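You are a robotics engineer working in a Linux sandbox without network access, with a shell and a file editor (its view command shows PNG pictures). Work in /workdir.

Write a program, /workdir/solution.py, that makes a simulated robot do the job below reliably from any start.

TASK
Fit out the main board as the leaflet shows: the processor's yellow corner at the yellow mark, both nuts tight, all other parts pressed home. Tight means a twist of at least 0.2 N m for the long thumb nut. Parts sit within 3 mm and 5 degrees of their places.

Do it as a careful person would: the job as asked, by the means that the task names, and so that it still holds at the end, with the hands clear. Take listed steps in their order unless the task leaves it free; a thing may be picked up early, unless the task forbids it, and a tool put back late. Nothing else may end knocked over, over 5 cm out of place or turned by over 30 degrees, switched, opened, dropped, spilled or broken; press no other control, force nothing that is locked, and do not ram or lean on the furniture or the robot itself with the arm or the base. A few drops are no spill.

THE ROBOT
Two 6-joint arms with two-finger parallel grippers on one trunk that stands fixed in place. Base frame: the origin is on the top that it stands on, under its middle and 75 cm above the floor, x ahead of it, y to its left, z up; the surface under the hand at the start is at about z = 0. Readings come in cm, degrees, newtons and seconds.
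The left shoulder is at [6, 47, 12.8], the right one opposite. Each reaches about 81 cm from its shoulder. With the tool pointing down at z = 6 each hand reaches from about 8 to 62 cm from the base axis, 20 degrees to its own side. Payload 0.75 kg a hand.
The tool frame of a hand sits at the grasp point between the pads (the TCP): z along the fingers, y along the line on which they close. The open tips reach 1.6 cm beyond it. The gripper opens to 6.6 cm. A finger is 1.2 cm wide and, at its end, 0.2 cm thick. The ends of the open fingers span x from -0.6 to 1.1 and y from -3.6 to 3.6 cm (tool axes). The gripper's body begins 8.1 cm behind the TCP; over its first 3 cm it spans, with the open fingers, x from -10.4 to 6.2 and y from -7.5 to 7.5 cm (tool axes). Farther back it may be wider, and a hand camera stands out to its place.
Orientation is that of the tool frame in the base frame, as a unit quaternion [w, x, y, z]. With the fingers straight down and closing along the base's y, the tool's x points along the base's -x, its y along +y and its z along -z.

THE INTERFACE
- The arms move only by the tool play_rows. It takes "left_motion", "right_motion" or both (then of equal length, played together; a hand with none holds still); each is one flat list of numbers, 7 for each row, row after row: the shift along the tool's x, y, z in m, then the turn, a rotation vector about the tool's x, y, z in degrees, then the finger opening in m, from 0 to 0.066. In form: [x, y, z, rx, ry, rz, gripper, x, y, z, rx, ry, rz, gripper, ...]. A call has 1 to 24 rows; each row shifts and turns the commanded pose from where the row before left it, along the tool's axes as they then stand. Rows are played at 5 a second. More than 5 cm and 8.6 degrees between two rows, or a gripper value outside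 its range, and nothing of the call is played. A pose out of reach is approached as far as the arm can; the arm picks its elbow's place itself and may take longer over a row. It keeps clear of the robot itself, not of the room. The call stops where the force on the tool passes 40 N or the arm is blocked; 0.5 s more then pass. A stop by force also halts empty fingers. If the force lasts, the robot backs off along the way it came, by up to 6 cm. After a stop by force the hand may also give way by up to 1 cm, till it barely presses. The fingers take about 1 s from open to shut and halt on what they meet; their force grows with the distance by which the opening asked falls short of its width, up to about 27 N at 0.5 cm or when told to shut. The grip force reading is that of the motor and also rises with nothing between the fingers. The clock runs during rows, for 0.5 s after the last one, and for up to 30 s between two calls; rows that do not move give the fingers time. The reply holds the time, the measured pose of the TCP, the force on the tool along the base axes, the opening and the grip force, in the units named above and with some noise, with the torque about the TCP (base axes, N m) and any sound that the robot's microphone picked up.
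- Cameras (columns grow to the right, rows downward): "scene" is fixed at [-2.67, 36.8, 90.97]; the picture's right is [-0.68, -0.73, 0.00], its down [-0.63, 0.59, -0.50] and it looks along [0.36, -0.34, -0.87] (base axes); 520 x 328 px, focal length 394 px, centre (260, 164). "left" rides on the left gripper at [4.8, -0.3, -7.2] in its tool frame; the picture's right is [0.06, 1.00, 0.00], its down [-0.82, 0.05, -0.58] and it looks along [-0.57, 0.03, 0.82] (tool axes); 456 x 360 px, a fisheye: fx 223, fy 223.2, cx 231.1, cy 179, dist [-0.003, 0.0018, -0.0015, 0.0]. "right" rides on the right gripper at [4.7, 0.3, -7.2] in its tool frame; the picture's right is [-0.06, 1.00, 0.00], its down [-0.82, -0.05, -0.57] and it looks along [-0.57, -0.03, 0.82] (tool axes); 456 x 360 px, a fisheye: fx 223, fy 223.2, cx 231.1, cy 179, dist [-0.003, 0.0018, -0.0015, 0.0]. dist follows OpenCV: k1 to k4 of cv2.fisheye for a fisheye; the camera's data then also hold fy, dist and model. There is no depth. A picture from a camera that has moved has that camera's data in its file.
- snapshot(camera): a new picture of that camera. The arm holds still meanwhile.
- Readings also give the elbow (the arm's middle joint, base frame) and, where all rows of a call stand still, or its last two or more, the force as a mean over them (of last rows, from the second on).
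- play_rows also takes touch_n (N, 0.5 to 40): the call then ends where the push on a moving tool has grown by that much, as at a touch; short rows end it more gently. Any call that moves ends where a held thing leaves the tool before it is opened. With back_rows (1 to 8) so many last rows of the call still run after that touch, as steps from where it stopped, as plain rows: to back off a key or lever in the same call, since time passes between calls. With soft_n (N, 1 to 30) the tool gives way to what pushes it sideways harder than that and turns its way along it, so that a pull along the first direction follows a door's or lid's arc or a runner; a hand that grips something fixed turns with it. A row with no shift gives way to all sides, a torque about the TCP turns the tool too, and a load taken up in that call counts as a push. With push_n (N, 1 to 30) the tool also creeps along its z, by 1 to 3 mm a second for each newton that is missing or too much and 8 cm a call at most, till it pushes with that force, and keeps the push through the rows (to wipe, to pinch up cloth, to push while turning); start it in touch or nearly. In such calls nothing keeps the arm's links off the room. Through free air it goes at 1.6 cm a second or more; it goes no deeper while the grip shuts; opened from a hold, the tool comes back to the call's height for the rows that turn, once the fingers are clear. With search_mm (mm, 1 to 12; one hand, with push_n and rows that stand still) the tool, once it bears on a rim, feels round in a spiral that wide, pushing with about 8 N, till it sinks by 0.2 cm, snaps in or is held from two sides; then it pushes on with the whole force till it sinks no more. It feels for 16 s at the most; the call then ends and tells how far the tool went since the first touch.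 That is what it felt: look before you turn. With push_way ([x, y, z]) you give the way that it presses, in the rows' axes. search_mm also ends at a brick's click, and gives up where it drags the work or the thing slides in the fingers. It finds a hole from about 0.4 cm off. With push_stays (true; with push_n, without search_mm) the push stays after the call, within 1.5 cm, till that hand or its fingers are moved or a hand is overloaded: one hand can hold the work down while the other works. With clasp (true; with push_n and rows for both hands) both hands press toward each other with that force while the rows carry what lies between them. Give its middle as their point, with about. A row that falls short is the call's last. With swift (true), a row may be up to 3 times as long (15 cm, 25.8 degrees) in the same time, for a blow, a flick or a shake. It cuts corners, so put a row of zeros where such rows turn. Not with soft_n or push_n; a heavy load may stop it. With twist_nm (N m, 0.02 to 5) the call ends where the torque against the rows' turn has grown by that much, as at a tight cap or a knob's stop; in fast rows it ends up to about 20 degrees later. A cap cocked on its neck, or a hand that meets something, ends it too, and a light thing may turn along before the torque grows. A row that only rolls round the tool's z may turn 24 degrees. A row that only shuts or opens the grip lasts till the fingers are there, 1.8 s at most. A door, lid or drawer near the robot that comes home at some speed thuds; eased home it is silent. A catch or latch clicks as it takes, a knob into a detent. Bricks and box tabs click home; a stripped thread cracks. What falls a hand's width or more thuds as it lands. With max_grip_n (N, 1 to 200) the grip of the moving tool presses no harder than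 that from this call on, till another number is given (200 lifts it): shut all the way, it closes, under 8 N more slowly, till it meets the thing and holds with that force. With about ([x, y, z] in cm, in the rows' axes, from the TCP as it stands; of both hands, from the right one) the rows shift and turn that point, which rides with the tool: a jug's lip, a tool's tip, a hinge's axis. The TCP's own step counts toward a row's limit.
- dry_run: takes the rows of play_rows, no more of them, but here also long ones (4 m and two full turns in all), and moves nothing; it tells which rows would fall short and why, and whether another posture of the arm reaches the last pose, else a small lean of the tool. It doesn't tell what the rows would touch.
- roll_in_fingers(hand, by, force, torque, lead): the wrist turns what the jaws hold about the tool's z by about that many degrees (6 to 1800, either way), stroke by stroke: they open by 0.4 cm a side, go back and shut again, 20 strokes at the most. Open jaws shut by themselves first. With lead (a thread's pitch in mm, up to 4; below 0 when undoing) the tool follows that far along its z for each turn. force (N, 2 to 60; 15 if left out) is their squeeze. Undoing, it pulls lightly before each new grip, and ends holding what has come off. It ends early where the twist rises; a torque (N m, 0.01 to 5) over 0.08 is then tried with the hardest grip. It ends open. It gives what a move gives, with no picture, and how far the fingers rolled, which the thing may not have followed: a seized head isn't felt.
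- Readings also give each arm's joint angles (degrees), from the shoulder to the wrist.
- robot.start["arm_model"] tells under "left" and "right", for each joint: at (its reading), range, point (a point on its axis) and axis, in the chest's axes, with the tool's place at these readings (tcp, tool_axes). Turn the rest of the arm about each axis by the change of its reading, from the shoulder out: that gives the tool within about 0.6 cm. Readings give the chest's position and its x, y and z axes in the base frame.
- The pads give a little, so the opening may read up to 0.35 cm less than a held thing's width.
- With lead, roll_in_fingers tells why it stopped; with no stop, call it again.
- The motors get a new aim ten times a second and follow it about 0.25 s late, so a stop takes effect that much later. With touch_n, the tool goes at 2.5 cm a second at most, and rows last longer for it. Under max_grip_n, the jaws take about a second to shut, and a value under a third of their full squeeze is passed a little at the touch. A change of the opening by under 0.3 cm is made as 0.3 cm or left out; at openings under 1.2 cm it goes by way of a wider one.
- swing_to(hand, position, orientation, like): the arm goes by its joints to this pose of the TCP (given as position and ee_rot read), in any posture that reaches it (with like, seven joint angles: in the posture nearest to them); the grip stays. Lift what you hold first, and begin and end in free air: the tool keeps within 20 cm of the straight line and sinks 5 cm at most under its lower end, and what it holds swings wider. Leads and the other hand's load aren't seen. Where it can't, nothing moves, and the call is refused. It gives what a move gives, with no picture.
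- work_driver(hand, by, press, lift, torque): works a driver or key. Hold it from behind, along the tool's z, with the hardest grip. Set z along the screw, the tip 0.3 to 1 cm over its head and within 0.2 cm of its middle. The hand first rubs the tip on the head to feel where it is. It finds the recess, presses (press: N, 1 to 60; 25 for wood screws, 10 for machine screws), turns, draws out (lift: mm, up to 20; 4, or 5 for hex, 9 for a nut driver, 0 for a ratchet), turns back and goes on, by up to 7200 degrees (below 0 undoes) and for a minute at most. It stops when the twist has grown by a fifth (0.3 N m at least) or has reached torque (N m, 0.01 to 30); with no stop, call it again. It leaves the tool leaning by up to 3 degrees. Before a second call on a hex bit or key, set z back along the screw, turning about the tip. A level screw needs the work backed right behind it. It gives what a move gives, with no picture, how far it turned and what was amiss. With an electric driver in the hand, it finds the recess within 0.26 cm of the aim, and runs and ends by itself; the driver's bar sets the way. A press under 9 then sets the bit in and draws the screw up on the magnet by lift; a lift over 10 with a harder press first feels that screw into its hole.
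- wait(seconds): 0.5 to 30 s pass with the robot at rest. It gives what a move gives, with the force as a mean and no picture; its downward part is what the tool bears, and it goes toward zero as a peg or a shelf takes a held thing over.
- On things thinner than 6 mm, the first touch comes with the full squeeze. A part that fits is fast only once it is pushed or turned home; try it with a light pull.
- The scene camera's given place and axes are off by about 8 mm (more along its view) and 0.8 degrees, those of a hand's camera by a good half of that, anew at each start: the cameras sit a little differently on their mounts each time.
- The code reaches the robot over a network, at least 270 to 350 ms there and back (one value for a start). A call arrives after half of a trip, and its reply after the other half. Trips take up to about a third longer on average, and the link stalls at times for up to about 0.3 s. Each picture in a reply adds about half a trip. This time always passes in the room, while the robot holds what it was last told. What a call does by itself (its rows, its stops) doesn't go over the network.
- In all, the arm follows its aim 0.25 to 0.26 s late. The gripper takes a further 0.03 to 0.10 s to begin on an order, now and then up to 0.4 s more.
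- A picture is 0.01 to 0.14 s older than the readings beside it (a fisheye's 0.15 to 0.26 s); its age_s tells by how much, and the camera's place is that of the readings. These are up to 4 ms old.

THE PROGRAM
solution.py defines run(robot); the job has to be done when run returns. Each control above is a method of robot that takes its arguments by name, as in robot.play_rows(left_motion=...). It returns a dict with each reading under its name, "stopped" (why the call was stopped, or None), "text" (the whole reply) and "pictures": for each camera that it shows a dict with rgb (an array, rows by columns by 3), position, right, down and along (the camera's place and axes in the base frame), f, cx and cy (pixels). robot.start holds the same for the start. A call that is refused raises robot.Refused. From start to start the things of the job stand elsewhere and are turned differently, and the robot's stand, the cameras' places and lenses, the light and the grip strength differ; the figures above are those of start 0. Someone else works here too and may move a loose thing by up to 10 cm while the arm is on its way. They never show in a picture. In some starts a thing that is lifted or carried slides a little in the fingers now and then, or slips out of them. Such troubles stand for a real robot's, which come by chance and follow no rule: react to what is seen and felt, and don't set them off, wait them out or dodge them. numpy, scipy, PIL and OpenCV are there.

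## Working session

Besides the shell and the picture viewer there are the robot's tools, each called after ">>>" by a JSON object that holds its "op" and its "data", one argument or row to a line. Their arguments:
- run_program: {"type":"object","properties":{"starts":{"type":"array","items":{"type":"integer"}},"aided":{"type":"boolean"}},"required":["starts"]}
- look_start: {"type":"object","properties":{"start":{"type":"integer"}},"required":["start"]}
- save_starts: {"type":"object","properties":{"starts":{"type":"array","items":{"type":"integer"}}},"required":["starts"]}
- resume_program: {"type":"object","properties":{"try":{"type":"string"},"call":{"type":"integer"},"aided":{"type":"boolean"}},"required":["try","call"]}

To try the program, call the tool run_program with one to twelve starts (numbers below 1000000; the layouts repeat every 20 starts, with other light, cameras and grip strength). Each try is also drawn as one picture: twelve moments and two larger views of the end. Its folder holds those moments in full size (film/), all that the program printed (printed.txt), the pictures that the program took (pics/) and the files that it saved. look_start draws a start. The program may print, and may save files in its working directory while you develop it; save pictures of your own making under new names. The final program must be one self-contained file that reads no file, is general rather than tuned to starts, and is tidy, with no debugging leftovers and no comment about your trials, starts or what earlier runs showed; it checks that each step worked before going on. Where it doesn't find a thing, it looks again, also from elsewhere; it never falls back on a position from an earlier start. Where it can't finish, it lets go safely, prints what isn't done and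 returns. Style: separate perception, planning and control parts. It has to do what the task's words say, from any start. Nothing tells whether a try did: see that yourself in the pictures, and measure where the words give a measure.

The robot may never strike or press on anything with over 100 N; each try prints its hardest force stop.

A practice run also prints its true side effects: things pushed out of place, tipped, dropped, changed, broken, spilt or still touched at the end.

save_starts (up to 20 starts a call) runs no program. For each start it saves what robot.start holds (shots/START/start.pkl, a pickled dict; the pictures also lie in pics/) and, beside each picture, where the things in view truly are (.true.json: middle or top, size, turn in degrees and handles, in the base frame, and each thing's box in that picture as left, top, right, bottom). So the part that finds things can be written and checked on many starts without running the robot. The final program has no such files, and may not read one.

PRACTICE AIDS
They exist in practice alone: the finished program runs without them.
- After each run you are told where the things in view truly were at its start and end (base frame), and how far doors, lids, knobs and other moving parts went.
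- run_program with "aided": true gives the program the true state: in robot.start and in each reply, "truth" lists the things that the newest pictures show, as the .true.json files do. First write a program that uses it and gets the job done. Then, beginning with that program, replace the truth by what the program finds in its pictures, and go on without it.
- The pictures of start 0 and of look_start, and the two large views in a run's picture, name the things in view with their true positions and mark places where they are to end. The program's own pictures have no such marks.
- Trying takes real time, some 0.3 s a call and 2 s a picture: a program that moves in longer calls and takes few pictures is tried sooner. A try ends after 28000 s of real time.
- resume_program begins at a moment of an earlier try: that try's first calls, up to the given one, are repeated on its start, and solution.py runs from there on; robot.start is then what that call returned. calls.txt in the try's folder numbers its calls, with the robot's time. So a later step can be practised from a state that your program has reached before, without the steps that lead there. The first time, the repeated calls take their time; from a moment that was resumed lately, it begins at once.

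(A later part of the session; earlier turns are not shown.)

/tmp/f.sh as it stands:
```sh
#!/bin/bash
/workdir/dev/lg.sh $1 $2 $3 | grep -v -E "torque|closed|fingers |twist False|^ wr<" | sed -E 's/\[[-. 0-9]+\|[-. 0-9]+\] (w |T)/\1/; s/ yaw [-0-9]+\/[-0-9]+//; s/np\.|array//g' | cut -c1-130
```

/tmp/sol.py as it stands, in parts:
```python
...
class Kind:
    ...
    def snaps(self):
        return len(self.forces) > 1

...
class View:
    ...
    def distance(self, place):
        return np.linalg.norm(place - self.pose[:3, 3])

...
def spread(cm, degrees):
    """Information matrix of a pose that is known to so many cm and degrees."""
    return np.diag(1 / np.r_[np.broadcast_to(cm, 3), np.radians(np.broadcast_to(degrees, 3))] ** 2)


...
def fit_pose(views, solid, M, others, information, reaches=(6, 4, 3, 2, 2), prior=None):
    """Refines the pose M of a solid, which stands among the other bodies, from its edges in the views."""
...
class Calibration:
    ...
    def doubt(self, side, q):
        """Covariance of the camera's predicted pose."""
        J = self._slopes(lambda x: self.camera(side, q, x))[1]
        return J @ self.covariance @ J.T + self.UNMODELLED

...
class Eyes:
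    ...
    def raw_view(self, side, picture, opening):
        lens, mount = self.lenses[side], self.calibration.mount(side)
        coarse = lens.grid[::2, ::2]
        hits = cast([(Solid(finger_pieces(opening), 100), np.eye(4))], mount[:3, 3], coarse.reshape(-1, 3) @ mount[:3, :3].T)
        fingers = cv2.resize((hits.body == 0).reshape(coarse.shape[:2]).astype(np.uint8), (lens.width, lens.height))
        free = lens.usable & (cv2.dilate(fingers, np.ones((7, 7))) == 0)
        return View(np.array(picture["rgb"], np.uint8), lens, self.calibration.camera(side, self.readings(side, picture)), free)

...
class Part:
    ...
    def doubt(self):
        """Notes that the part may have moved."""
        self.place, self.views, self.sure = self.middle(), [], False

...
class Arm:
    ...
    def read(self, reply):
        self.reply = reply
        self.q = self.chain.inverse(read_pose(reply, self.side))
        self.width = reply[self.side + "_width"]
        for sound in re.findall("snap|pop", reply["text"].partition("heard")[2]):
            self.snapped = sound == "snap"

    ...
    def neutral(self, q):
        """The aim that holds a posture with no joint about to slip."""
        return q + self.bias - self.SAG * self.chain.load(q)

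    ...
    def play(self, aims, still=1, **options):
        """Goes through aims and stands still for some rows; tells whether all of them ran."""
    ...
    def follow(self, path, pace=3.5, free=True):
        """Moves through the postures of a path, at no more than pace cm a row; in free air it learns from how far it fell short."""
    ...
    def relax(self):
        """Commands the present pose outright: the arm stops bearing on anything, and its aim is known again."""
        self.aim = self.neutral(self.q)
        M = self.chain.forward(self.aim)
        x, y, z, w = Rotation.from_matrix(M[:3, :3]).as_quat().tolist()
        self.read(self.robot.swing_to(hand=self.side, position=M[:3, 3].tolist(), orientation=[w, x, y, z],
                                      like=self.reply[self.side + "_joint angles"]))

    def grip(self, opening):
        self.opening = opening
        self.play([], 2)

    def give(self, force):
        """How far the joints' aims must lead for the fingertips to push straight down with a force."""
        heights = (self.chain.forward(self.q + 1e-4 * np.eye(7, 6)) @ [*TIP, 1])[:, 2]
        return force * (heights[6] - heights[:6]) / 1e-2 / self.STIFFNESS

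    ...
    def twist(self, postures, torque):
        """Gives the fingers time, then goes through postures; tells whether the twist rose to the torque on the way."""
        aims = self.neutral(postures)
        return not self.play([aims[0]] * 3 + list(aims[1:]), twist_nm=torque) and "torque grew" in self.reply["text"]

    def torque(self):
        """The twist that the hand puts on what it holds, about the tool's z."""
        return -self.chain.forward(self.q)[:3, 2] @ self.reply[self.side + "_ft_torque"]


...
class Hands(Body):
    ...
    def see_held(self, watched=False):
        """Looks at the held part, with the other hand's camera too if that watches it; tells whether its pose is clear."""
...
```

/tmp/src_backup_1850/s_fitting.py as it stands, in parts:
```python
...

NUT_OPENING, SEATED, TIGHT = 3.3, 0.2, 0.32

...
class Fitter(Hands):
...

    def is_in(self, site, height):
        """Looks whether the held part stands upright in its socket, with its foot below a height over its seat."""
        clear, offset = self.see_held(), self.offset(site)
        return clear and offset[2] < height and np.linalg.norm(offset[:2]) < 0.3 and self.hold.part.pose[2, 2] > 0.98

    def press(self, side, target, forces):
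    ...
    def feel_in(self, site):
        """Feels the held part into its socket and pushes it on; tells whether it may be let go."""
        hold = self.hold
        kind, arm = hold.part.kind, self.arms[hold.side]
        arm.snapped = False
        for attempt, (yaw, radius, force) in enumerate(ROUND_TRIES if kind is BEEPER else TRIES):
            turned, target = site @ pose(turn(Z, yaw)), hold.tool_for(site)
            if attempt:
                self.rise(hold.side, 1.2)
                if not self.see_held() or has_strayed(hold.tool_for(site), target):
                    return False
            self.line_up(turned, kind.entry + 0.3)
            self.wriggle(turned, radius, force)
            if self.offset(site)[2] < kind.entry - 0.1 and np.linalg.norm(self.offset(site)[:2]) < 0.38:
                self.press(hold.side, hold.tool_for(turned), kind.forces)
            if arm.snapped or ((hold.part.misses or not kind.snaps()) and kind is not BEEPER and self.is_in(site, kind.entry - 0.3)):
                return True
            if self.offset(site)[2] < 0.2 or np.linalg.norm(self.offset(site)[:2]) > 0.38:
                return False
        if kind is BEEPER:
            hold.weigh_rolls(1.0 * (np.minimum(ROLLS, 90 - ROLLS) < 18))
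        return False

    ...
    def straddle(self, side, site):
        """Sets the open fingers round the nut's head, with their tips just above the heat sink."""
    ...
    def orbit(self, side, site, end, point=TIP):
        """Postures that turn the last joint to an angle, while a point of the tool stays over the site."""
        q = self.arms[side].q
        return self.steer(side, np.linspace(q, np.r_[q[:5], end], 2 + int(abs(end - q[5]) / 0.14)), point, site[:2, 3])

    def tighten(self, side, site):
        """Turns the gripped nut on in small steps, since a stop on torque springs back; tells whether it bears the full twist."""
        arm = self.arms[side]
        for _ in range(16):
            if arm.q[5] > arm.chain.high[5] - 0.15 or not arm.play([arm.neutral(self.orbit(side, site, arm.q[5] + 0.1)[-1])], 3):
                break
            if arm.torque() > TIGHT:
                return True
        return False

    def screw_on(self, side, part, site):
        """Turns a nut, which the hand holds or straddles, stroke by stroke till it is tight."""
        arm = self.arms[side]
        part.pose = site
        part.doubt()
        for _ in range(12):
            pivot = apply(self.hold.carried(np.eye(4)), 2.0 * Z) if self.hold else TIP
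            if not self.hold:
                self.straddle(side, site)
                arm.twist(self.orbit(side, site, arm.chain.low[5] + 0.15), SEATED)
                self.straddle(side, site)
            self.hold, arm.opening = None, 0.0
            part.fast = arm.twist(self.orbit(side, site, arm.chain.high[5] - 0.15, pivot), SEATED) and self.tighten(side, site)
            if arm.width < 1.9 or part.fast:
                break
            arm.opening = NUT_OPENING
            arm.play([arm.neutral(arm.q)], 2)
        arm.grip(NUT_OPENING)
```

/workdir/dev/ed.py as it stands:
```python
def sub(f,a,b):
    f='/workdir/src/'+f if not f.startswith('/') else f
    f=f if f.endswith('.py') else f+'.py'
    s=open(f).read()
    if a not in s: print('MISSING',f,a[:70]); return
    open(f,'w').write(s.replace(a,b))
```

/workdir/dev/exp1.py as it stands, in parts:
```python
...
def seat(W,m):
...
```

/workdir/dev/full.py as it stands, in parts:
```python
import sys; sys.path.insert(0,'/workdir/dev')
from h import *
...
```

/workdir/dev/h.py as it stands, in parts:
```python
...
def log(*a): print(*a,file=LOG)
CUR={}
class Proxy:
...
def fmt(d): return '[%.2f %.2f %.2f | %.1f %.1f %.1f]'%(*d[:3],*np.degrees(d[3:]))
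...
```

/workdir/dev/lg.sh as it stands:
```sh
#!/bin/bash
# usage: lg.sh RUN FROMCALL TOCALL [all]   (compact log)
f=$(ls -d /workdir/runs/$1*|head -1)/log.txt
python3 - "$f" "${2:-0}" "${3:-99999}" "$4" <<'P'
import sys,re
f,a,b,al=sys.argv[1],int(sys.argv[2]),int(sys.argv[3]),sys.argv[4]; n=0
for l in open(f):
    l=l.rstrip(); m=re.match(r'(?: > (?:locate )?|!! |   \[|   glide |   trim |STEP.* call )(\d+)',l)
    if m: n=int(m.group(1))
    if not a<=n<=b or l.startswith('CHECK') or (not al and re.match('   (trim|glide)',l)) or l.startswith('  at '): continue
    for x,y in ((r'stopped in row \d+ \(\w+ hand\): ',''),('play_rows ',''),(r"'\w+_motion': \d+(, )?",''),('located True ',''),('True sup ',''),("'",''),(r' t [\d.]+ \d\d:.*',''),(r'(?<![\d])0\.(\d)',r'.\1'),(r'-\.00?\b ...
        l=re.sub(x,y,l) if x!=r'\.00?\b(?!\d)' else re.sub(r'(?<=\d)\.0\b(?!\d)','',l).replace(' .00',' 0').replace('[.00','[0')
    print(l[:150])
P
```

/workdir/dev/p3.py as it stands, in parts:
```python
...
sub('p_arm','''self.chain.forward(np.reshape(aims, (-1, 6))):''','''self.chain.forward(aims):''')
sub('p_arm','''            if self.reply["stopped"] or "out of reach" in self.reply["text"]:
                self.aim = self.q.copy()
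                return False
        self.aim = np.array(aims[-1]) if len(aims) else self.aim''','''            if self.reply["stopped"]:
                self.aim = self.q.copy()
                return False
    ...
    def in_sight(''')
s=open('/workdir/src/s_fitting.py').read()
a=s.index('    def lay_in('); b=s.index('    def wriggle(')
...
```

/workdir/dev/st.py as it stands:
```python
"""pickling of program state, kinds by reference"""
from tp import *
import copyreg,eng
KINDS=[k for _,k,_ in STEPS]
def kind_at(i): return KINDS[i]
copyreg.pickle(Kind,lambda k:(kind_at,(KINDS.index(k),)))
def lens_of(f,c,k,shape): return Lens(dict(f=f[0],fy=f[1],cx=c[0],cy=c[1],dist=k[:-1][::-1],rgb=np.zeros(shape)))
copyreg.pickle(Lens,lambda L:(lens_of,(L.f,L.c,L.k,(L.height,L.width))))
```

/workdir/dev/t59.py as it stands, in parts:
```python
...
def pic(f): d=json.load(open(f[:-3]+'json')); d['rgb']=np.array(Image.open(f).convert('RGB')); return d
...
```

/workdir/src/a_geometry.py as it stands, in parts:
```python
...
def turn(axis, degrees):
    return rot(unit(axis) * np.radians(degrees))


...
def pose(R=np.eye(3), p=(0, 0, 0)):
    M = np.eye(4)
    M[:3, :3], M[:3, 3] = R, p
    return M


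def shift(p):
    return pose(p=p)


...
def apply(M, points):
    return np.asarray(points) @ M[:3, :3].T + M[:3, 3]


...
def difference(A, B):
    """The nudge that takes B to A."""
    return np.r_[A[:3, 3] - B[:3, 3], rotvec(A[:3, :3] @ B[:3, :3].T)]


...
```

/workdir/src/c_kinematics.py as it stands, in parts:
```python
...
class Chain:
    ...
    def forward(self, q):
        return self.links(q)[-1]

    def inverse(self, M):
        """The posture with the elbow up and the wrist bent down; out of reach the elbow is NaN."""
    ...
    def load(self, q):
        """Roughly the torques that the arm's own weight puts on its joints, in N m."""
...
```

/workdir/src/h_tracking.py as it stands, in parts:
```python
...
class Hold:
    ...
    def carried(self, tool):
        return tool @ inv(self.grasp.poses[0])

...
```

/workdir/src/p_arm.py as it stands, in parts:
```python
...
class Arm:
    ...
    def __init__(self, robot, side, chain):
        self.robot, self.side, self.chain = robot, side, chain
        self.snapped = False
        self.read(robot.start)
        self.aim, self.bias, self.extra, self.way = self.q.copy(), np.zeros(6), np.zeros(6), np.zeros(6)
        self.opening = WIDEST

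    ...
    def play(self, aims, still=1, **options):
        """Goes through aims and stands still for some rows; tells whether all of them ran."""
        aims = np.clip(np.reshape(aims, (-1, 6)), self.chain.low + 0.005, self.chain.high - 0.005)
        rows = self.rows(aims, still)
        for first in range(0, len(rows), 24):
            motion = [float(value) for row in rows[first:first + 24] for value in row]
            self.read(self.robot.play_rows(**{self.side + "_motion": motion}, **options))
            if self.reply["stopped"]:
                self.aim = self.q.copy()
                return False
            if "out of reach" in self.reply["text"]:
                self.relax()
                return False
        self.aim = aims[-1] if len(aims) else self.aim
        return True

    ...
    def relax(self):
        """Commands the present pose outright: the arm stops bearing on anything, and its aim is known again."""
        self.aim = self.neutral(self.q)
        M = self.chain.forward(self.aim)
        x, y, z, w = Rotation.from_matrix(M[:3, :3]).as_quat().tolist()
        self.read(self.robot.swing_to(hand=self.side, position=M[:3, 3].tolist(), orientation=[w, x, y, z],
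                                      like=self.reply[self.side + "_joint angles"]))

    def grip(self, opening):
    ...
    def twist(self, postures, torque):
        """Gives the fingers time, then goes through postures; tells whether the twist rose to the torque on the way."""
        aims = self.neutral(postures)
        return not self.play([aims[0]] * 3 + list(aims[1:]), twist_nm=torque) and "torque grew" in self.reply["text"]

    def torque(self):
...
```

View /workdir/v/a.png

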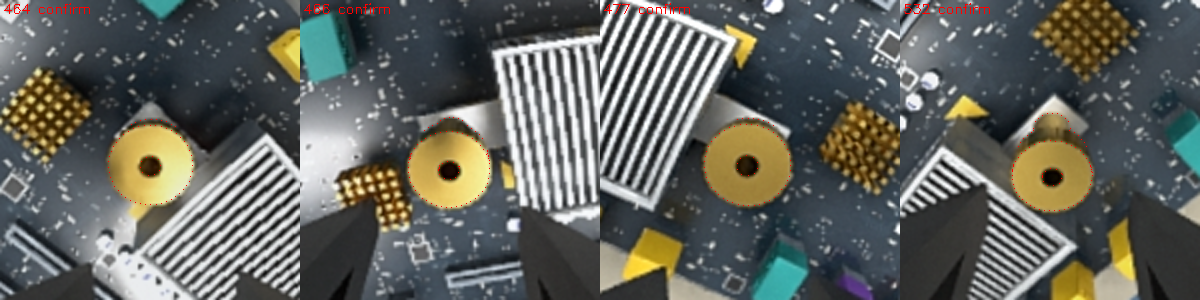

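```bash
cd /workdir; cat dev/full.py; cat dev/part.py | head -50; grep -n "^TIP\|^WIDEST\|TIP =" src/*.py
cat > solution.py <<'E'
import sys; sys.path.insert(0,'/workdir/dev')
from h import *
@guarded
def run(robot):
    W=Job(Proxy(robot)); CUR['W']=W
    A=W.arms['left']; A.relax()
    ch=A.chain
    def probe(label):
        out=[]
        for z in (8,14):
            q=ch.inverse(pose(DOWN,(38,8,z+6))); A.bias[:]=0; A.extra[:]=0
            A.follow([q],free=False); out.append(fmt(difference(ch.forward(A.q),ch.forward(q))))
        log(label,*out)
    probe('fresh'); probe('fresh')
    for k in range(2):
        q=A.q.copy(); P=np.linspace(q,q+[0,0,0,0,0,1.5],12)
        r=A.play(list(A.neutral(P)),twist_nm=0.02); log('stop',r,A.reply['text'][:200].replace('\n',' / '))
        if k==1: A.aim=A.neutral(A.q)
        probe('after stop %d'%k); A.relax(); probe('after relax')
    q=A.q.copy(); g=ch.inverse(pose(DOWN,(38,8,12)))
    r=A.play(list(A.neutral(np.linspace(q,g,12))),touch_n=0.5); log('stop',r,A.reply['text'][:200].replace('\n',' / '))
    probe('after touch'); A.relax(); probe('after relax')
E
```

```text
import sys; sys.path.insert(0,'/workdir/dev')
from h import *
_rec=Job.recover
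def rec(W):
    if W.robot.n>1150: raise RuntimeError('too long')
    _rec(W)
Job.recover=rec
@guarded
def run(robot):
    W=Job(Proxy(robot)); CUR['W']=W; W.SETBACKS=9
    W.persist('look',lambda _:W.explore()); steps(W)
    checkpoint(W,'end')
    W.persist('clear',lambda _:W.stand_clear())
    log('END',W.robot.n,W.robot.t,time.strftime('%H:%M:%S'),'rss %d cpu %.0f'%(resource.getrusage(0).ru_maxrss/1024,time.process_time()))
import sys; sys.path.insert(0,'/workdir/dev')
from h import *
PLAN={105:[16,1],12:[16,1],115:[1],116:[6,1],10:[1],0:[1,7,8]}
@guarded
def run(robot):
    W=Job(Proxy(robot)); CUR['W']=W; W.SETBACKS=4
    W.explore()
    for i in PLAN[START]: steps(W,[i])
    log('END',W.robot.n,W.robot.t,time.strftime('%H:%M:%S'),'rss %d cpu %.0f'%(resource.getrusage(0).ru_maxrss/1024,time.process_time()))
src/b_models.py:68:TIP = np.array([0.35, 0, 1.58])
src/b_models.py:70:WIDEST = 6.6
```

>>> {"op": "run_program", "data": {
  "starts": [0],
  "aided": true
}}

```text
start 0: the program ran to its end; ended at 43 s after 23 calls; force stops 0; side effects: none; picture: runs/030_start0/film.png
truly, at the start (base frame, cm): processor middle [33.6, -16.5, 1.9], turned -90.0 degrees; heat sink middle [47.8, -22.0, 2.3], turned -90.0 degrees; processor fan middle [44.4, -33.2, 1.6], turned 83.0 degrees; long thumb nut middle [42.2, -12.9, 1.8], turned 117.0 degrees; blue memory module middle [28.0, -22.0, 2.6], turned -90.0 degrees; long thumb nut middle [40.0, -19.7, 2.7], turned -90.0 degrees; blue memory module middle [23.4, -22.0, 2.6], turned -90.0 degrees; green network card middle [49.5, 32.8, 2.4], turned -168.0 degrees; red sound card middle [40.7, 27.3, 1.5], turned 84.0 degrees; chipset cooler middle [54.4, 10.9, 1.1], turned 148.0 degrees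; black beeper middle [34.7, 19.7, 1.5], turned 50.0 degrees; orange firmware module middle [34.6, 32.6, 1.5], turned -106.0 degrees; purple security module middle [47.8, 26.5, 1.5], turned -114.0 degrees; teal flash module middle [53.7, 20.1, 0.8], turned 39.0 degrees; yellow loopback plug middle [15.2, 14.1, 0.6], turned -133.0 degrees; yellow loopback plug middle [22.1, 5.0, 1.4], turned 77.0 degrees
truly, at the end (base frame, cm): processor middle [33.6, -16.5, 1.9], turned -90.0 degrees; heat sink middle [47.8, -22.0, 2.3], turned -90.0 degrees; processor fan middle [44.4, -33.2, 1.6], turned 83.0 degrees; long thumb nut middle [42.2, -12.9, 1.8], turned 117.0 degrees; blue memory module middle [28.0, -22.0, 2.6], turned -90.0 degrees; long thumb nut middle [40.0, -19.7, 2.7], turned -90.0 degrees; blue memory module middle [23.4, -22.0, 2.6], turned -90.0 degrees; green network card middle [49.5, 32.8, 2.4], turned -168.0 degrees; red sound card middle [40.7, 27.3, 1.5], turned 84.0 degrees; chipset cooler middle [54.4, 10.9, 1.1], turned 148.0 degrees; black beeper middle [34.7, 19.7, 1.5], turned 50.0 degrees; orange firmware module middle [34.6, 32.6, 1.5], turned -106.0 degrees; purple security module middle [47.8, 26.5, 1.5], turned -114.0 degrees; teal flash module middle [53.7, 20.1, 0.8], turned 39.0 degrees; yellow loopback plug middle [15.2, 14.1, 0.6], turned -133.0 degrees; yellow loopback plug middle [22.1, 5.0, 1.4], turned 77.0 degrees
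```

```bash
cd /workdir; cut -c1-260 runs/030_start0/log.txt; grep -h -o "grip_force: [0-9.]*" runs/029_start2[1-9]/calls.txt | head -2; head -c 600 runs/029_start27/calls.txt
```

```text
fresh [-0.20 0.04 -0.11 | 0.3 0.3 -0.3] [-0.18 0.14 0.06 | 0.1 0.1 -0.2]
fresh [-0.09 0.15 0.24 | -0.1 -0.0 -0.2] [0.07 0.12 -0.06 | -0.0 -0.0 -0.1]
stop True time_s: 11.5 / left_position: [38.11, 8.14, 19.76] / left_ee_rot: [-0.001, 0.682, 0.731, 0.0] / left_force: [8.8, -11.4, 3.3] / left_ft_torque: [0.23, 0.11, 0.04] / left_width: 6.59 / left_grip_force: 0.1 / left_jo
after stop 0 [0.02 0.12 0.19 | 0.0 0.1 0.1] [0.12 -0.03 -0.17 | 0.1 0.1 0.2]
after relax [-0.08 0.12 -0.07 | 0.1 0.1 0.1] [0.02 0.09 -0.24 | 0.1 0.0 0.2]
stop True time_s: 25.1 / left_position: [38.05, 8.05, 19.59] / left_ee_rot: [-0.001, 0.677, 0.736, 0.0] / left_force: [9.0, -12.5, 6.0] / left_ft_torque: [0.13, 0.26, -0.01] / left_width: 6.59 / left_grip_force: 0.1 / left_j
after stop 1 [0.05 -0.03 0.49 | -0.2 -0.2 -0.8] [0.17 -0.08 0.11 | -0.2 -0.2 -0.3]
after relax [0.00 -0.15 0.10 | -0.2 -0.2 0.1] [0.01 -0.10 0.09 | -0.1 -0.1 0.2]
   [18] play_rows {'left_motion': 13, 'touch_n': 0.5} stopped in row 2 (left hand): the force on the tool changed by as much as was asked; the commanded pose now lies on the row's line, as far along as the tool got  
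stop False time_s: 35.4 / left_position: [38.05, 7.9, 20.05] / left_ee_rot: [0.002, -0.002, 1.0, -0.001] / left_force: [8.9, -10.3, 6.2] / left_ft_torque: [0.12, 0.22, -0.02] / left_width: 6.59 / left_grip_force: 0.1 / left_j
after touch [0.04 -0.17 1.09 | -1.0 -1.0 0.1] [-0.01 -0.09 1.15 | -1.5 -0.9 0.1]
after relax [-0.09 -0.08 -0.12 | 0.2 0.3 0.1] [0.05 -0.12 -0.24 | -0.0 -0.0 0.2]
1 1.0 s swing_to
2 2.1 s swing_to
3 4.3 s play_rows
4 5.9 s play_rows
5 6.2 s snapshot
6 8.8 s play_rows
7 9.1 s snapshot
8 13.2 s play_rows
9 13.4 s snapshot
10 16.2 s play_rows
11 16.5 s snapshot
12 20.8 s play_rows
13 21.1 s snapshot
14 23.4 s play_rows
15 23.7 s snapshot
16 26.5 s play_rows
17 26.8 s snapshot
18 30.3 s play_rows
19 30.6 s snapshot
20 33.7 s play_rows
21 34.0 s snapshot
22 37.1 s play_rows
23 37.4 s snapshot
24 40.9 s play_rows
25 41.2 s snapshot
26 45.3 s play_rows
27 48.4 s play_rows
28 48.7 s snapshot
29 51.7 s play_rows
30 52.0 s snapshot
31 55.6 s play_rows
32 55.9 s s
```

```bash
cd /workdir; cp -r src /tmp/src_backup_2030; cat dev/ed.py; cd dev; cat > /tmp/e1.py <<'E'
from ed import sub
sub('p_arm','''            if self.reply["stopped"]:
                self.aim = self.q.copy()
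                return False
            if "out of reach" in self.reply["text"]:
                self.relax()
                return False
''','''            if self.reply["stopped"] or "out of reach" in self.reply["text"]:
                self.hindrance = self.reply["text"]
                self.relax()
                return False
''')
sub('p_arm','''        self.snapped = False
        self.read(robot.start)''','''        self.snapped, self.hindrance = False, ""
        self.read(robot.start)''')
sub('p_arm','''        self.read(self.robot.swing_to(hand=self.side, position=M[:3, 3].tolist(), orientation=[w, x, y, z],
                                      like=self.reply[self.side + "_joint angles"]))
''','''        with contextlib.suppress(self.robot.Refused):
            self.read(self.robot.swing_to(hand=self.side, position=M[:3, 3].tolist(), orientation=[w, x, y, z],
                                          like=self.reply[self.side + "_joint angles"]))
''')
sub('p_arm','''        return not self.play([aims[0]] * 3 + list(aims[1:]), twist_nm=torque) and "torque grew" in self.reply["text"]
''','''        return not self.play([aims[0]] * 3 + list(aims[1:]), twist_nm=torque) and "torque grew" in self.hindrance

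    def unwind(self, postures, torque):
        """Goes through postures with the fingers open, and learns from how far the arm has drifted meanwhile."""
        self.twist(postures, torque)
        if abs(self.q[5] - postures[-1, 5]) < 0.05 and abs(postures[0, 5] - postures[-1, 5]) > 2:
            self.bias[:5] += 0.6 * np.clip(postures[-1] - self.q, -0.02, 0.02)[:5]
''')
sub('s_fitting','NUT_OPENING, SEATED, TIGHT = 3.3, 0.2, 0.32','''NUT_OPENING = 3.3

# Torques as read, in N m: a nut that runs free, one that has come down, one on which the fingers slip, and a tight one.
FREE, SEATED, SLIPPING, TIGHT = 0.17, 0.2, 0.27, 0.32''')
sub('s_fitting','''            if arm.snapped or ((hold.part.misses or not kind.snaps()) and kind is not BEEPER and self.is_in(site, kind.entry - 0.3)):''',
'''            if arm.snapped or ((hold.part.misses or not kind.snaps()) and kind is not BEEPER and self.is_in(site)):''')
sub('s_fitting','''    def is_in(self, site, height):
        """Looks whether the held part stands upright in its socket, with its foot below a height over its seat."""
        clear, offset = self.see_held(), self.offset(site)
        return clear and offset[2] < height and np.linalg.norm(offset[:2]) < 0.3 and self.hold.part.pose[2, 2] > 0.98
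''','''    def is_in(self, site):
        """Looks whether the held part stands upright in its socket, or on its stud."""
        clear, offset, part = self.see_held(), self.offset(site), self.hold.part
        height = part.kind.entry - (0.15 if part.kind is NUT else 0.3)
        return clear and offset[2] < height and np.linalg.norm(offset[:2]) < 0.3 and part.pose[2, 2] > 0.98
''')
s=open('/workdir/src/s_fitting.py').read()
i=s.index('    def tighten(')
s=s[:i]+'''    def tighten(self, side, site):
        """Turns the gripped nut on in small steps, since a stop on torque springs back; tells whether it bears the full twist."""
        arm, torques = self.arms[side], []
        while len(torques) < 9 and arm.q[5] < arm.chain.high[5] - 0.12 and arm.width > 1.9:
            if not arm.play([arm.neutral(self.orbit(side, site, arm.q[5] + 0.1)[-1])], 3):
                break
            torques.append(arm.torque())
            if torques[-1] > TIGHT or (len(torques) > 2 and min(torques[-3:]) > SLIPPING):
                return arm.width > 1.9
            if len(torques) > 2 and max(torques[-3:]) < FREE:
                break
        return False

    def start_thread(self, site):
        """Presses the held nut on its stud and gives it its first turn."""
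        side, pivot = self.hold.side, apply(self.hold.carried(np.eye(4)), 2.0 * Z)
        arm, self.hold = self.arms[side], None
        arm.twist(self.orbit(side, site, arm.chain.high[5] - 0.15, pivot) + arm.give(6), SEATED)

    def screw_on(self, side, part, site):
        """Turns a nut, which the hand holds or straddles, stroke by stroke till it is tight."""
        arm, maybe_down = self.arms[side], self.hold is None
        part.pose = site
        part.doubt()
        if self.hold:
            self.start_thread(site)
        for _ in range(14):
            if arm.opening != NUT_OPENING:
                arm.opening = NUT_OPENING
                arm.play([arm.neutral(arm.q)], 2)
            self.straddle(side, site)
            arm.unwind(self.orbit(side, site, arm.chain.low[5] + 0.15), SEATED)
            self.straddle(side, site)
            arm.opening = 0.0
            if maybe_down:
                arm.grip(0.0)
            else:
                maybe_down = arm.twist(self.orbit(side, site, arm.chain.high[5] - 0.15) + arm.give(2), SEATED)
            part.fast = maybe_down and self.tighten(side, site)
            if arm.width < 1.9 or part.fast:
                break
            maybe_down = maybe_down and arm.q[5] > arm.chain.high[5] - 0.45
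        arm.grip(NUT_OPENING)
'''
open('/workdir/src/s_fitting.py','w').write(s)
E
python3 /tmp/e1.py 2>&1 || PYTHONPATH=/workdir/dev python3 /tmp/e1.py; head -20 ../src/a_geometry.py; cat ../src/h_tracking.py
```

```text
def sub(f,a,b):
    f='/workdir/src/'+f if not f.startswith('/') else f
    f=f if f.endswith('.py') else f+'.py'
    s=open(f).read()
    if a not in s: print('MISSING',f,a[:70]); return
    open(f,'w').write(s.replace(a,b))
Traceback (most recent call last):
  File "/tmp/e1.py", line 1, in <module>
    from ed import sub
ModuleNotFoundError: No module named 'ed'
"""Fits out the main board as its leaflet shows, with two arms and the cameras on their hands.

Perception matches models of the kit and its parts to the pictures, which also calibrate the arms.
Planning finds grasps, changes of grasp and routes. Control moves the arms and checks each step."""

import contextlib
import functools
import itertools
import re
from dataclasses import dataclass, field, replace

import cv2
import numpy as np
from scipy.spatial import ConvexHull
from scipy.spatial.transform import Rotation


class Trouble(Exception):
    """A step did not work out."""

# ======================================================================================
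# Perception: keeping track of a part, on the table and in the hand
# ======================================================================================


ROLLS = np.arange(0, 90, 3)


def roll_misfits(view, M, bodies):
    """How badly the picture matches the beeper's square foot, for each of some turns about its round body's axis."""
    count, eye, foot = 64, view.pose[:3, 3], apply(M, 0.4 * Z)
    points = square(foot, facing(unit(foot - eye)), 1.3, count)
    pixels, rays = view.project(points), unit(points - eye).reshape(-1, 3)
    free = view.shows(pixels).ravel()
    seen, ramps = view.sample(pixels).reshape(-1, 3)[free], np.indices((count, count)).reshape(2, -1).T / count
    behind = np.c_[np.ones(len(rays)), ramps, shaded(cast(bodies, eye, rays))[:, 0] / 200]
    misfits = np.zeros(len(ROLLS))
    for k, roll in enumerate(ROLLS if free.sum() > 400 else []):
        hits = cast([(BEEPER.solid, M @ pose(turn(Z, roll)))], eye, rays)
        own = (hits.body == 0)[:, None]
        layers = np.c_[own, hits.normal, ~own * behind].reshape(count, count, -1)
        layers = cv2.GaussianBlur(layers, (0, 0), np.linalg.norm(foot - eye) / view.lens.f[0] / 0.04)
        layers = np.dstack([layers, *np.gradient(layers[..., 0]), cv2.Laplacian(layers[..., 0].copy(), -1)]).reshape(len(rays), -1)[free]
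        misfits[k] = np.log(np.mean((seen - layers @ np.linalg.lstsq(layers, seen, rcond=1e-5)[0]) ** 2) + 4)
    return misfits - misfits.min()


def confirm(scene, part, view):
    """Refines a resting part's pose with one more view; tells whether the view shows it where it was."""
    kind, bodies = part.kind, scene.surroundings(part)
    fit = fit_pose([view], kind.solid, part.pose, bodies, spread(0.1, 2.5), (6, 4, 3, 2))
    if min(fit.match - 0.05, likeness(kind, fit.pose, [view], bodies)) < 0.35 - 0.15 * part.alarms:
        part.alarms += 1
        return False
    views = [view] + best_views(part.views, part.middle(), 3)
    found = Judge(kind, views, bodies, scene.supports(part)).best([fit.pose], 0.1)
    part.pose, part.views, part.sure = found.pose, views, found.clear()
    square_up(scene, part)
    return True


def square_up(scene, part):
    """Settles how a resting beeper is turned about its axis."""
    if part.kind is BEEPER and part.views:
        misfits = sum(roll_misfits(view, part.pose, scene.surroundings(part)) for view in part.views)
        part.pose = part.pose @ pose(turn(Z, (ROLLS[misfits.argmin()] + 45) % 90 - 45))


def has_strayed(tool, planned, cm=0.35, degrees=8):
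    return np.linalg.norm(apply(tool, TIP) - apply(planned, TIP)) > cm or angle(inv(tool) @ planned) > degrees


def align_to_fingers(view, tool, width, bodies):
    """Shifts a view of the other hand so that its fingers show where they are known to be."""
    fit = fit_pose([view], Solid(finger_pieces(width, FINGER[:2])), tool, bodies, spread(0.15, 0.3), (6, 4, 3, 2, 2))
    if fit.match > 0.5:
        view.pose = tool @ inv(fit.pose) @ view.pose
    return fit  # dev


class Hold:
    """A part in a hand, and how well its pose between the fingers is known.

    doubtful: it should be shown to the other hand's camera. alarms: how often that has been done."""

    PADS = TIP - 0.5 * Z
    FRESH = np.linalg.inv(spread([0.07, 0.03, 0.07], [1.0, 2.5, 1.0]))
    SLIPPED = np.linalg.inv(spread([0.35, 0.04, 0.35], [1.5, 12, 1.5]))
    SLIDES = [(0, 0), (0, 0.5), (0.45, 0.2), (-0.45, 0.2), (0, -0.45), (0.45, -0.4), (-0.45, -0.4), (0, -0.9)]

    def __init__(self, side, part, planned, tool):
        """The pads square the part up as they close; what else the tool is off by stays."""
        off = difference(inv(part.pose @ planned.poses[0] @ shift(self.PADS)) @ tool @ shift(self.PADS), np.eye(4))
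        kept = shift(self.PADS) @ nudge(np.eye(4), off * [1, 0, 1, 0, 1, 0]) @ shift(-self.PADS)
        self.side, self.part, self.misses = side, part, 0
        self.doubtful, self.alarms = part.kind is BEEPER, 0
        self.grasp = Grasps(planned.poses @ kept, planned.widths, planned.costs)
        self.covariance, self.misfits = self.FRESH, 0.2 * (1 - np.cos(np.radians(4 * ROLLS)))

    def weigh_rolls(self, misfits):
        """Adds to what speaks against each turn of a beeper about its axis, and takes the best turn as the true one."""
        self.misfits = self.misfits + misfits * (misfits.max() > 0.25)
        best = self.misfits.argmin()
        self.misfits = np.roll(self.misfits, -best)
        self.grasp.poses = pose(turn(Z, 45 - (ROLLS[best] + 45) % 90)) @ self.grasp.poses

    def miss(self):
        """Notes that the part did not go into its socket."""
        self.misses, self.part.misses, self.doubtful = self.misses + 1, self.part.misses + 1, True

    def carried(self, tool):
        return tool @ inv(self.grasp.poses[0])

    def tool_for(self, site):
        return site @ self.grasp.poses[0]

    def update(self, views, bodies, tool):
        """Takes in a view from the holding hand, and perhaps one from the other; tells whether they leave no doubt.

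        One view alone is not trusted with a big slip, nor with the beeper, which is as black as the fingers."""
        kind, M, alone = self.part.kind, self.carried(tool), len(views) == 1
        if alone and kind is BEEPER:
            return True
        R, lever = tool[:3, :3], M[:3, 3] - apply(tool, self.PADS)
        spin = np.block([[R, -np.cross(lever, R.T).T], [np.zeros((3, 3)), R]])

        def best_fit(slips, covariance, reaches):
            information = np.linalg.inv(spin @ covariance @ spin.T)
            starts = [tool @ shift(self.PADS) @ pose(turn(Y, a), (x, 0, z)) @ shift(-self.PADS) @ inv(tool) @ M for (x, z), a in slips]
            fits = sorted((fit_pose(views, kind.solid, start, bodies, information, reaches) for start in starts), key=lambda fit: -fit.match)
            return max(((fit.match + likeness(kind, fit.pose, views, bodies), fit) for fit in fits[:5]), key=lambda pair: pair[0])

        prior, patience = self.covariance + 0.3 * self.FRESH, 0.25 * self.alarms * alone
        merit, fit = best_fit([((0, 0), 0)], prior, (5, 4, 3, 2, 2))
        self.merits = [merit]  # dev
        if merit < 1.45:
            angles = (-17, 0, 17) if alone or merit > 1.1 else range(-80, 81, 20)
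            slipped = best_fit(itertools.product(self.SLIDES, angles), self.SLIPPED, (8, 6, 4, 3, 2, 2, 2))
            self.merits += [slipped[0]]  # dev
            self.slip = np.linalg.solve(spin, difference(slipped[1].pose, M))  # dev
            if slipped[0] > merit + 0.1 + patience:
                if alone and has_strayed(tool, M @ inv(slipped[1].pose) @ tool, 0.22, 6):
                    return False
                (merit, fit), prior = slipped, self.SLIPPED
        if merit < 0.7 - patience:
            return False
        sight = np.r_[unit(self.PADS - CAMERA_PLACE), 0, 0, 0]
        unmodelled = np.linalg.inv(spread(0.015 * len(views), 0.8)) + np.outer(sight, sight) * (0.1 if alone else 0.04) ** 2
        H = spin.T @ fit.information @ spin
        H, change = np.linalg.solve(np.eye(6) + H @ unmodelled, H), np.linalg.solve(spin, difference(fit.pose, M))
        self.covariance = np.linalg.inv(np.linalg.inv(prior) + H)
        self.change = self.covariance @ H @ change  # dev
        self.grasp.poses = (inv(nudge(M, spin @ self.covariance @ H @ change)) @ tool)[None]
        if kind is BEEPER:
            self.weigh_rolls(sum(roll_misfits(view, self.carried(tool), bodies) for view in views))
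        self.part.pose = self.carried(tool)
        return True
```

```bash
cd /workdir/dev; export PYTHONPATH=/workdir/dev; python3 - <<'E'
from ed import sub
sub('s_fitting','''+ arm.give(2), SEATED)
''','''+ arm.give(2), SEATED) or arm.torque() > FREE
''')
E
cat t59.py; cat t58.py | head -30; grep -n "def fit_pose" -A45 ../src/d_camera.py; grep -n "def slide" -A12 ../src/f_scene.py
```

```text
"""replay the survey calibration offline"""
import os,sys; os.chdir('/tmp'); sys.path.insert(0,'/workdir/dev')
from h import *
import glob,json,copy
from PIL import Image
def pic(f): d=json.load(open(f[:-3]+'json')); d['rgb']=np.array(Image.open(f).convert('RGB')); return d
def shots(d,n=19):
    fs=[f for f in sorted(glob.glob(d+'/pics/*.png'),key=lambda f:int(os.path.basename(f).split('_')[0])) if not os.path.basename(f).startswith('000')][:n]
    return [(os.path.basename(f)[:-4].split('_')[1],pic(f)) for f in fs]
def fresh(d):
    W,n,x=pickle.load(open(d+'/cp_0.pkl','rb')); E=W.eyes; c=E.calibration
    E.calibration=Calibration(c.chains,c.mounts); E.trims={s:np.eye(4) for s in SIDES}
    for s in SIDES: E.see_fingers(s,pic(d+f'/pics/000_{s}.png'),6.59)
    return E
def final(d):
    f=sorted(glob.glob(d+'/cp_[0-9].pkl'))[-1]; return pickle.load(open(f,'rb'))[0].eyes
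_lc=eng.locate_camera; LAST=[]
def lc(view,solid,cov,others):
    g=view.pose; f=_lc(view,solid,cov,others); LAST.append((f,view.lens.f[0]*np.sqrt(np.trace(cov[:3,:3])/g[2,3]**2+np.trace(cov[3:,3:])),g)); return f
eng.locate_camera=lc
if __name__=='__main__':
  for d in sorted(glob.glob('/workdir/runs/'+sys.argv[1])):
    E=fresh(d); S=shots(d); E.find_stand(*S[0],6.59); print(d.split('/')[-1])
    out=[]
    for s,p in S:
        v=E.develop(s,p,6.59,KIT,[]); f,b,g=LAST[-1]
        if len(sys.argv)>2: print(s[0],'sup %.2f n %d blur %.0f'%(f.support,f.count,b),v.located,fmt(difference(f.pose,g)))
        out.append('%s%.0f'%('' if v.located else '!',100*f.support))
    print(' '.join(out),'|',np.abs(E.calibration.x/E.calibration.SIGMA).max().round(1))
import os,sys; os.chdir('/tmp'); sys.path.insert(0,'/workdir/dev')
from h import *
import glob
def load2(run,cp):
    d=glob.glob(f'/workdir/runs/{run}')[0]
    W,n,x=pickle.load(open(f'{d}/cp_{cp}.pkl','rb')); CUR['W']=W; W.robot=Proxy.__new__(Proxy); W.robot.n=0
    return W,pickle.load(open(d+'/views.pkl','rb'))
if __name__=='__main__':
    W,views=load2('029_start34',0); c=np.array([4,16.2,1.9])
    vs=best_views(views,c,4); print([ (v.located,v.gain.round(2),round(v.distance(c))) for v in vs])
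    top=np.hstack([np.clip(look(v,c,4,300),0,255) for v in vs]); 
    v=vs[0]; full=np.hstack([np.clip(v.rgb,0,255),np.clip(v.rgb*v.gain,0,255),np.zeros((360,288,3))])
    save(np.vstack([top,full]),'a')
    print([(n[:6],p.pose is not None,bool(p.sure)) for (n,_,_),p in zip(STEPS,W.scene.parts)])
161:def fit_pose(views, solid, M, others, information, reaches=(6, 4, 3, 2, 2), prior=None):
162-    """Refines the pose M of a solid, which stands among the other bodies, from its edges in the views."""
163-    prior, drawn = M if prior is None else prior, None
164-    for reach in reaches:
165-        if drawn is None or angle(inv(drawn) @ M) > 3 or np.linalg.norm(drawn[:3, 3] - M[:3, 3]) > 0.3:
166-            drawn, edges = M, [visible_edges(view, solid, M, others) for view in views]
167-        found = [measure_edges(view, solid, M, e, reach) for view, e in zip(views, edges)]
168-        points, gradient, offsets, weights = (np.concatenate(column) for column in zip(*found))
169-        J = np.hstack([gradient, np.cross(points - M[:3, 3], gradient)])
170-        step, H = robust_step(J, offsets, weights, 0.35 * reach, information, difference(prior, M))
171-        M = nudge(M, step)
172-    met, outer = weights * (np.abs(offsets - J @ step) < 1), np.concatenate([e.outer for e in edges])
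173-    say = np.where(outer, 1, min(1, 0.5 * (outer.sum() + 1) / ((~outer).sum() + 1)))
174-    return Fit(M, H, len(met), np.minimum(2 * met, 1).sum() / max(len(met), 10), say @ np.minimum(4 * met, 1) / max(say.sum(), 10))
94:    def slide(self, D):
95-        """Moves everything by D but the board and what stands on it."""
96-        self.mat = D @ self.mat
97-        self.kit = kit_with(self.mat)
98-        self.floor = raise_heights(np.zeros(CELLS, np.float32), self.kit, np.eye(4))
99-        for part in self.parts:
100-            if part.pose is not None and (np.abs(part.middle()[:2]) > BOARD.high[:2]).any():
101-                part.pose, part.views = D @ part.pose, [replace(view, pose=D @ view.pose) for view in part.views]
102-
103-    def supports(self, without=None):
104-        """The heights of what a part could rest on."""
105-        return cv2.erode(self.heights(without), np.ones((3, 3)))
106-
```

```bash
cd /workdir/dev; /tmp/f.sh 029_start33 470 640 | head -70; grep CHECKPOINT ../runs/029_start33/log.txt | tr '\n' ';'; ls ../runs/029_start33/pics/*.png | sed 's/.*\///' | awk -F_ '$1>430 && $1<640' | tr '\n' ' '
```

```text
 [479] {twist_nm: .2} the held thing left the tool; SYNC
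 confirm False False noloc T[-.85 .71 -.05] tilt 0/0
!! 482 first nut: is not where it should be
 > locate 482 [2.25 .51 3. ]
 find 2 views (([10.95, 1.75, 2.58]), ([-.26, -.19, .95]), False_, T[7.85 1.95 -3.72] tilt 0/19)
 find 4 views None
 find 6 views None
 find 24 views None
 find 26 views None
 find 28 views None
 find 28 views None
 find 28 views None
 find 28 views None
 find 28 views None
!! 541 first nut: is not to be found
 > locate 541 [ 4.724 -43.778 1.828]
 find 2 views None
 find 4 views None
 find 22 views (([ 3.12, -.16, 6.3 ]), ([-0. , .01, 1. ]), True_, T[.02 .04 0] tilt 0/0)
 > 587 pick l w2.4 t0 c1.2
 confirm ok T[.02 .04 -.07] tilt 0/0
 [596] the force on the tool passed its limit at 40 N (the readings are from after the stop); SYNC
!! 596 first nut: the hand was stopped
!! 598 first nut: the hand was held up
!! 600 first nut: the hand was held up
 BOARD moved [.41 .05 0 | .0 .0 -.5]
 held1 False m .68 1.28 w 2.28 T[-.06 .19 .41] tilt 0/8
 > 602 inspect
 [603] the force on the tool passed its limit at 40 N (the readings are from after the stop); SYNC
!! 603 first nut: the arm was stopped on its way
 held1 False m .66 1.38 w 2.25 T[-.52 .26 .49] tilt 0/9
 > 605 inspect
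 [606] the force on the tool passed its limit at 40 N (the readings are from after the stop); SYNC
!! 606 first nut: the arm was stopped on its way
 held1 False m .31 1.41 w 2.23 T[-.64 .32 .78] tilt 0/11
 > 608 inspect
 [609] the force on the tool passed its limit at 40 N (the readings are from after the stop); SYNC
!! 609 first nut: the arm was stopped on its way
 > locate 609 [2.109 .992 3. ]
 find 2 views (([2.23, .58, 6.24]), ([-.01, 0. , 1. ]), True_, T[-.37 -.02 -.06] tilt 0/0)
 > 613 faste l w2.4 t0 c.1
 confirm ok T[-.38 -.04 -.07] tilt 0/0
 twist True q6 -166 [ .07 -.05 2.83] w 2.31 .01 T[-.35 -.09 -.05] tilt 0/0
 confirm ok T[-.35 -.03 -.12] tilt 0/0
STEP 11 second nut call 629
 > 629 pick r w2.4 t0 c.4
 confirm ok noloc T[-.17 -.05 -.06] tilt 0/0
 held1 True m 1.46 noloc w 2.37 T[-.21 -.07 -.06] tilt 1/1
 > 638 seat r w2.4 t0 c.1
 held1 True m 1.33 1.41 w 2.37 T[-.32 -.14 -.06] tilt 1/1
CHECKPOINT 0 call 42;CHECKPOINT 1 call 62;CHECKPOINT 2 call 106;CHECKPOINT 3 call 125;CHECKPOINT 4 call 160;CHECKPOINT 5 call 193;CHECKPOINT 6 call 212;CHECKPOINT 7 call 263;CHECKPOINT 8 call 299;CHECKPOINT 9 call 348;CHECKPOINT 10 call 375;CHECKPOINT 11 call 629;CHECKPOINT 12 call 713;CHECKPOINT 13 call 755;CHECKPOINT 14 call 773;CHECKPOINT 15 call 805;CHECKPOINT 16 call 855;CHECKPOINT end call 918;432_left.png 434_left.png 440_left.png 443_left.png 449_left.png 452_left.png 457_left.png 535_left.png 537_left.png 539_left.png 542_left.png 545_left.png 547_left.png 549_left.png 551_left.png 553_left.png 555_left.png 557_left.png 559_left.png 561_left.png 563_left.png 565_left.png 567_left.png 569_left.png 574_right.png 576_right.png 578_right.png 580_right.png 582_right.png 584_right.png 586_right.png 588_right.png 590_right.png 592_right.png 594_right.png 596_right.png 599_right.png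 601_right.png 603_right.png 605_right.png 608_left.png 610_left.png 612_left.png 614_left.png 616_left.png 618_left.png 620_left.png 622_left.png 624_left.png 626_left.png 629_right.png 631_right.png 633_right.png 636_right.png 638_right.png 
```

```bash
cd /workdir/dev; export PYTHONPATH=/workdir/dev; cat > t60.py <<'E'
from t59 import *
d='/workdir/runs/029_start33'
W,n,x=pickle.load(open(d+'/cp_10.pkl','rb')); E=W.eyes
bodies=W.scene.bodies()+GROUND
for f in sorted(glob.glob(d+'/pics/*.png')):
    k=int(os.path.basename(f)[:3]); s=os.path.basename(f)[4:-4]
    if not (449<=k<=569): continue
    view=E.raw_view(s,pic(f),3.3)
    if view.distance(BOARD_TOP*Z)>24: continue
    t0=time.time()
    stay=fit_pose([view],BOARD,np.eye(4),bodies,spread([.003,.003,0.02],[.05,.05,.012]),(2,))
    fits=[fit_pose([view],BOARD,shift((x,y,0)),bodies,spread([.3,.3,0.02],[.05,.05,1.5]),(10,8,6,4,3,2,2)) for x in (0,-1,1) for y in (0,-1,1)]
    b=max(fits,key=lambda f:f.support)
    print(k,'d%.0f stay %.2f n %d'%(view.distance(BOARD_TOP*Z),stay.support,stay.count),' '.join('%.0f'%(100*f.support) for f in fits),fmt(difference(b.pose,np.eye(4))),'%.1fs'%(time.time()-t0))
E
python3 t60.py 2>&1 | tail -30; sed -n 1,40p ../src/g_finding.py | head -5; grep -n "^def \|^class " ../src/g_finding.py; grep -n "def find_parts" -A62 ../src/g_finding.py
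```

```text
Traceback (most recent call last):
  File "/workdir/dev/t60.py", line 1, in <module>
    from t59 import *
  File "/workdir/dev/t59.py", line 3, in <module>
    from h import *
  File "/workdir/dev/h.py", line 2, in <module>
    from st import *
  File "/workdir/dev/st.py", line 2, in <module>
    from tp import *
  File "/workdir/dev/tp.py", line 2, in <module>
    from eng import *
  File "/workdir/dev/eng.py", line 4, in <module>
    for _f in sorted(_g.glob('/workdir/src/[a-z]_*.py')): exec(compile(open(_f).read(),_f,'exec'))
                                                          ~~~~^^^^^^^^^^^^^^^^^^^^^^^^^^^^^^^^^^^^
  File "/workdir/src/a_geometry.py", line 12, in <module>
    import cv2
ModuleNotFoundError: No module named 'cv2'
# ======================================================================================
# Perception: finding the parts
# ======================================================================================

SQUARE_TURNS = Rotation.create_group("O").as_matrix()
8:def sphere_points(count):
14:def facing(direction):
20:def square(centre, axes, half, count):
25:class Looks:
51:def all_rests(kind):
55:def evidence(view, points, colours, bodies, slack):
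72:class Chart:
105:def best_views(views, place, count):
121:class Patches:
148:def distinct(kind, R, order, count, degrees):
158:def rough_poses(kind, patches, heights, rng):
186:class Canvas:
246:def likeness(kind, M, views, bodies):
255:class Sighting:
276:def settled(kind, M, heights):
291:def rivals(kind, M):
299:class Judge:
335:def sight(kind, place, views, bodies, heights, rng):
343:def overlaps(sighting, bodies):
348:def sightings(scene, part, chart, views, rng):
358:def find_parts(scene, parts, views, rng, least=0.75, shunned=()):
358:def find_parts(scene, parts, views, rng, least=0.75, shunned=()):
359-    """Places those of the parts that the views show with the least merit; big ones first, as they hide others.
360-
361-    For the rest, it notes where to look closer. Sightings at the shunned places count for less."""
362-    missing = sorted(parts, key=lambda part: -looks_of(part.kind).areas.mean())
363-    chart = Chart(scene, views, list({part.kind: None for part in missing}))
364-    for part in missing:
365-        best, top = None, 0.4
366-        for found in filter(None, sightings(scene, part, chart, views, rng)):
367-            merit = found.merit() * 0.75 ** sum(np.linalg.norm(ghost - found.middle()) < 0.7 for ghost in (*part.ghosts, *shunned))
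368-            if merit > top and not overlaps(found, scene.bodies()):
369-                best, top = found, merit
370-            if top > 1.25 and best.clear():
371-                break
372-        if best:
373-            part.place = best.middle()
374-        if top > least:
375-            part.pose, part.views = best.pose, best_views(views, part.place, 4)
376-            part.sure = best.clear() and sum(view.distance(part.place) < 32 for view in part.views) > 1
377-            part.alarms *= "last" in part.hints and np.linalg.norm(part.hints["last"][:3, 3] - part.pose[:3, 3]) < 0.5
```

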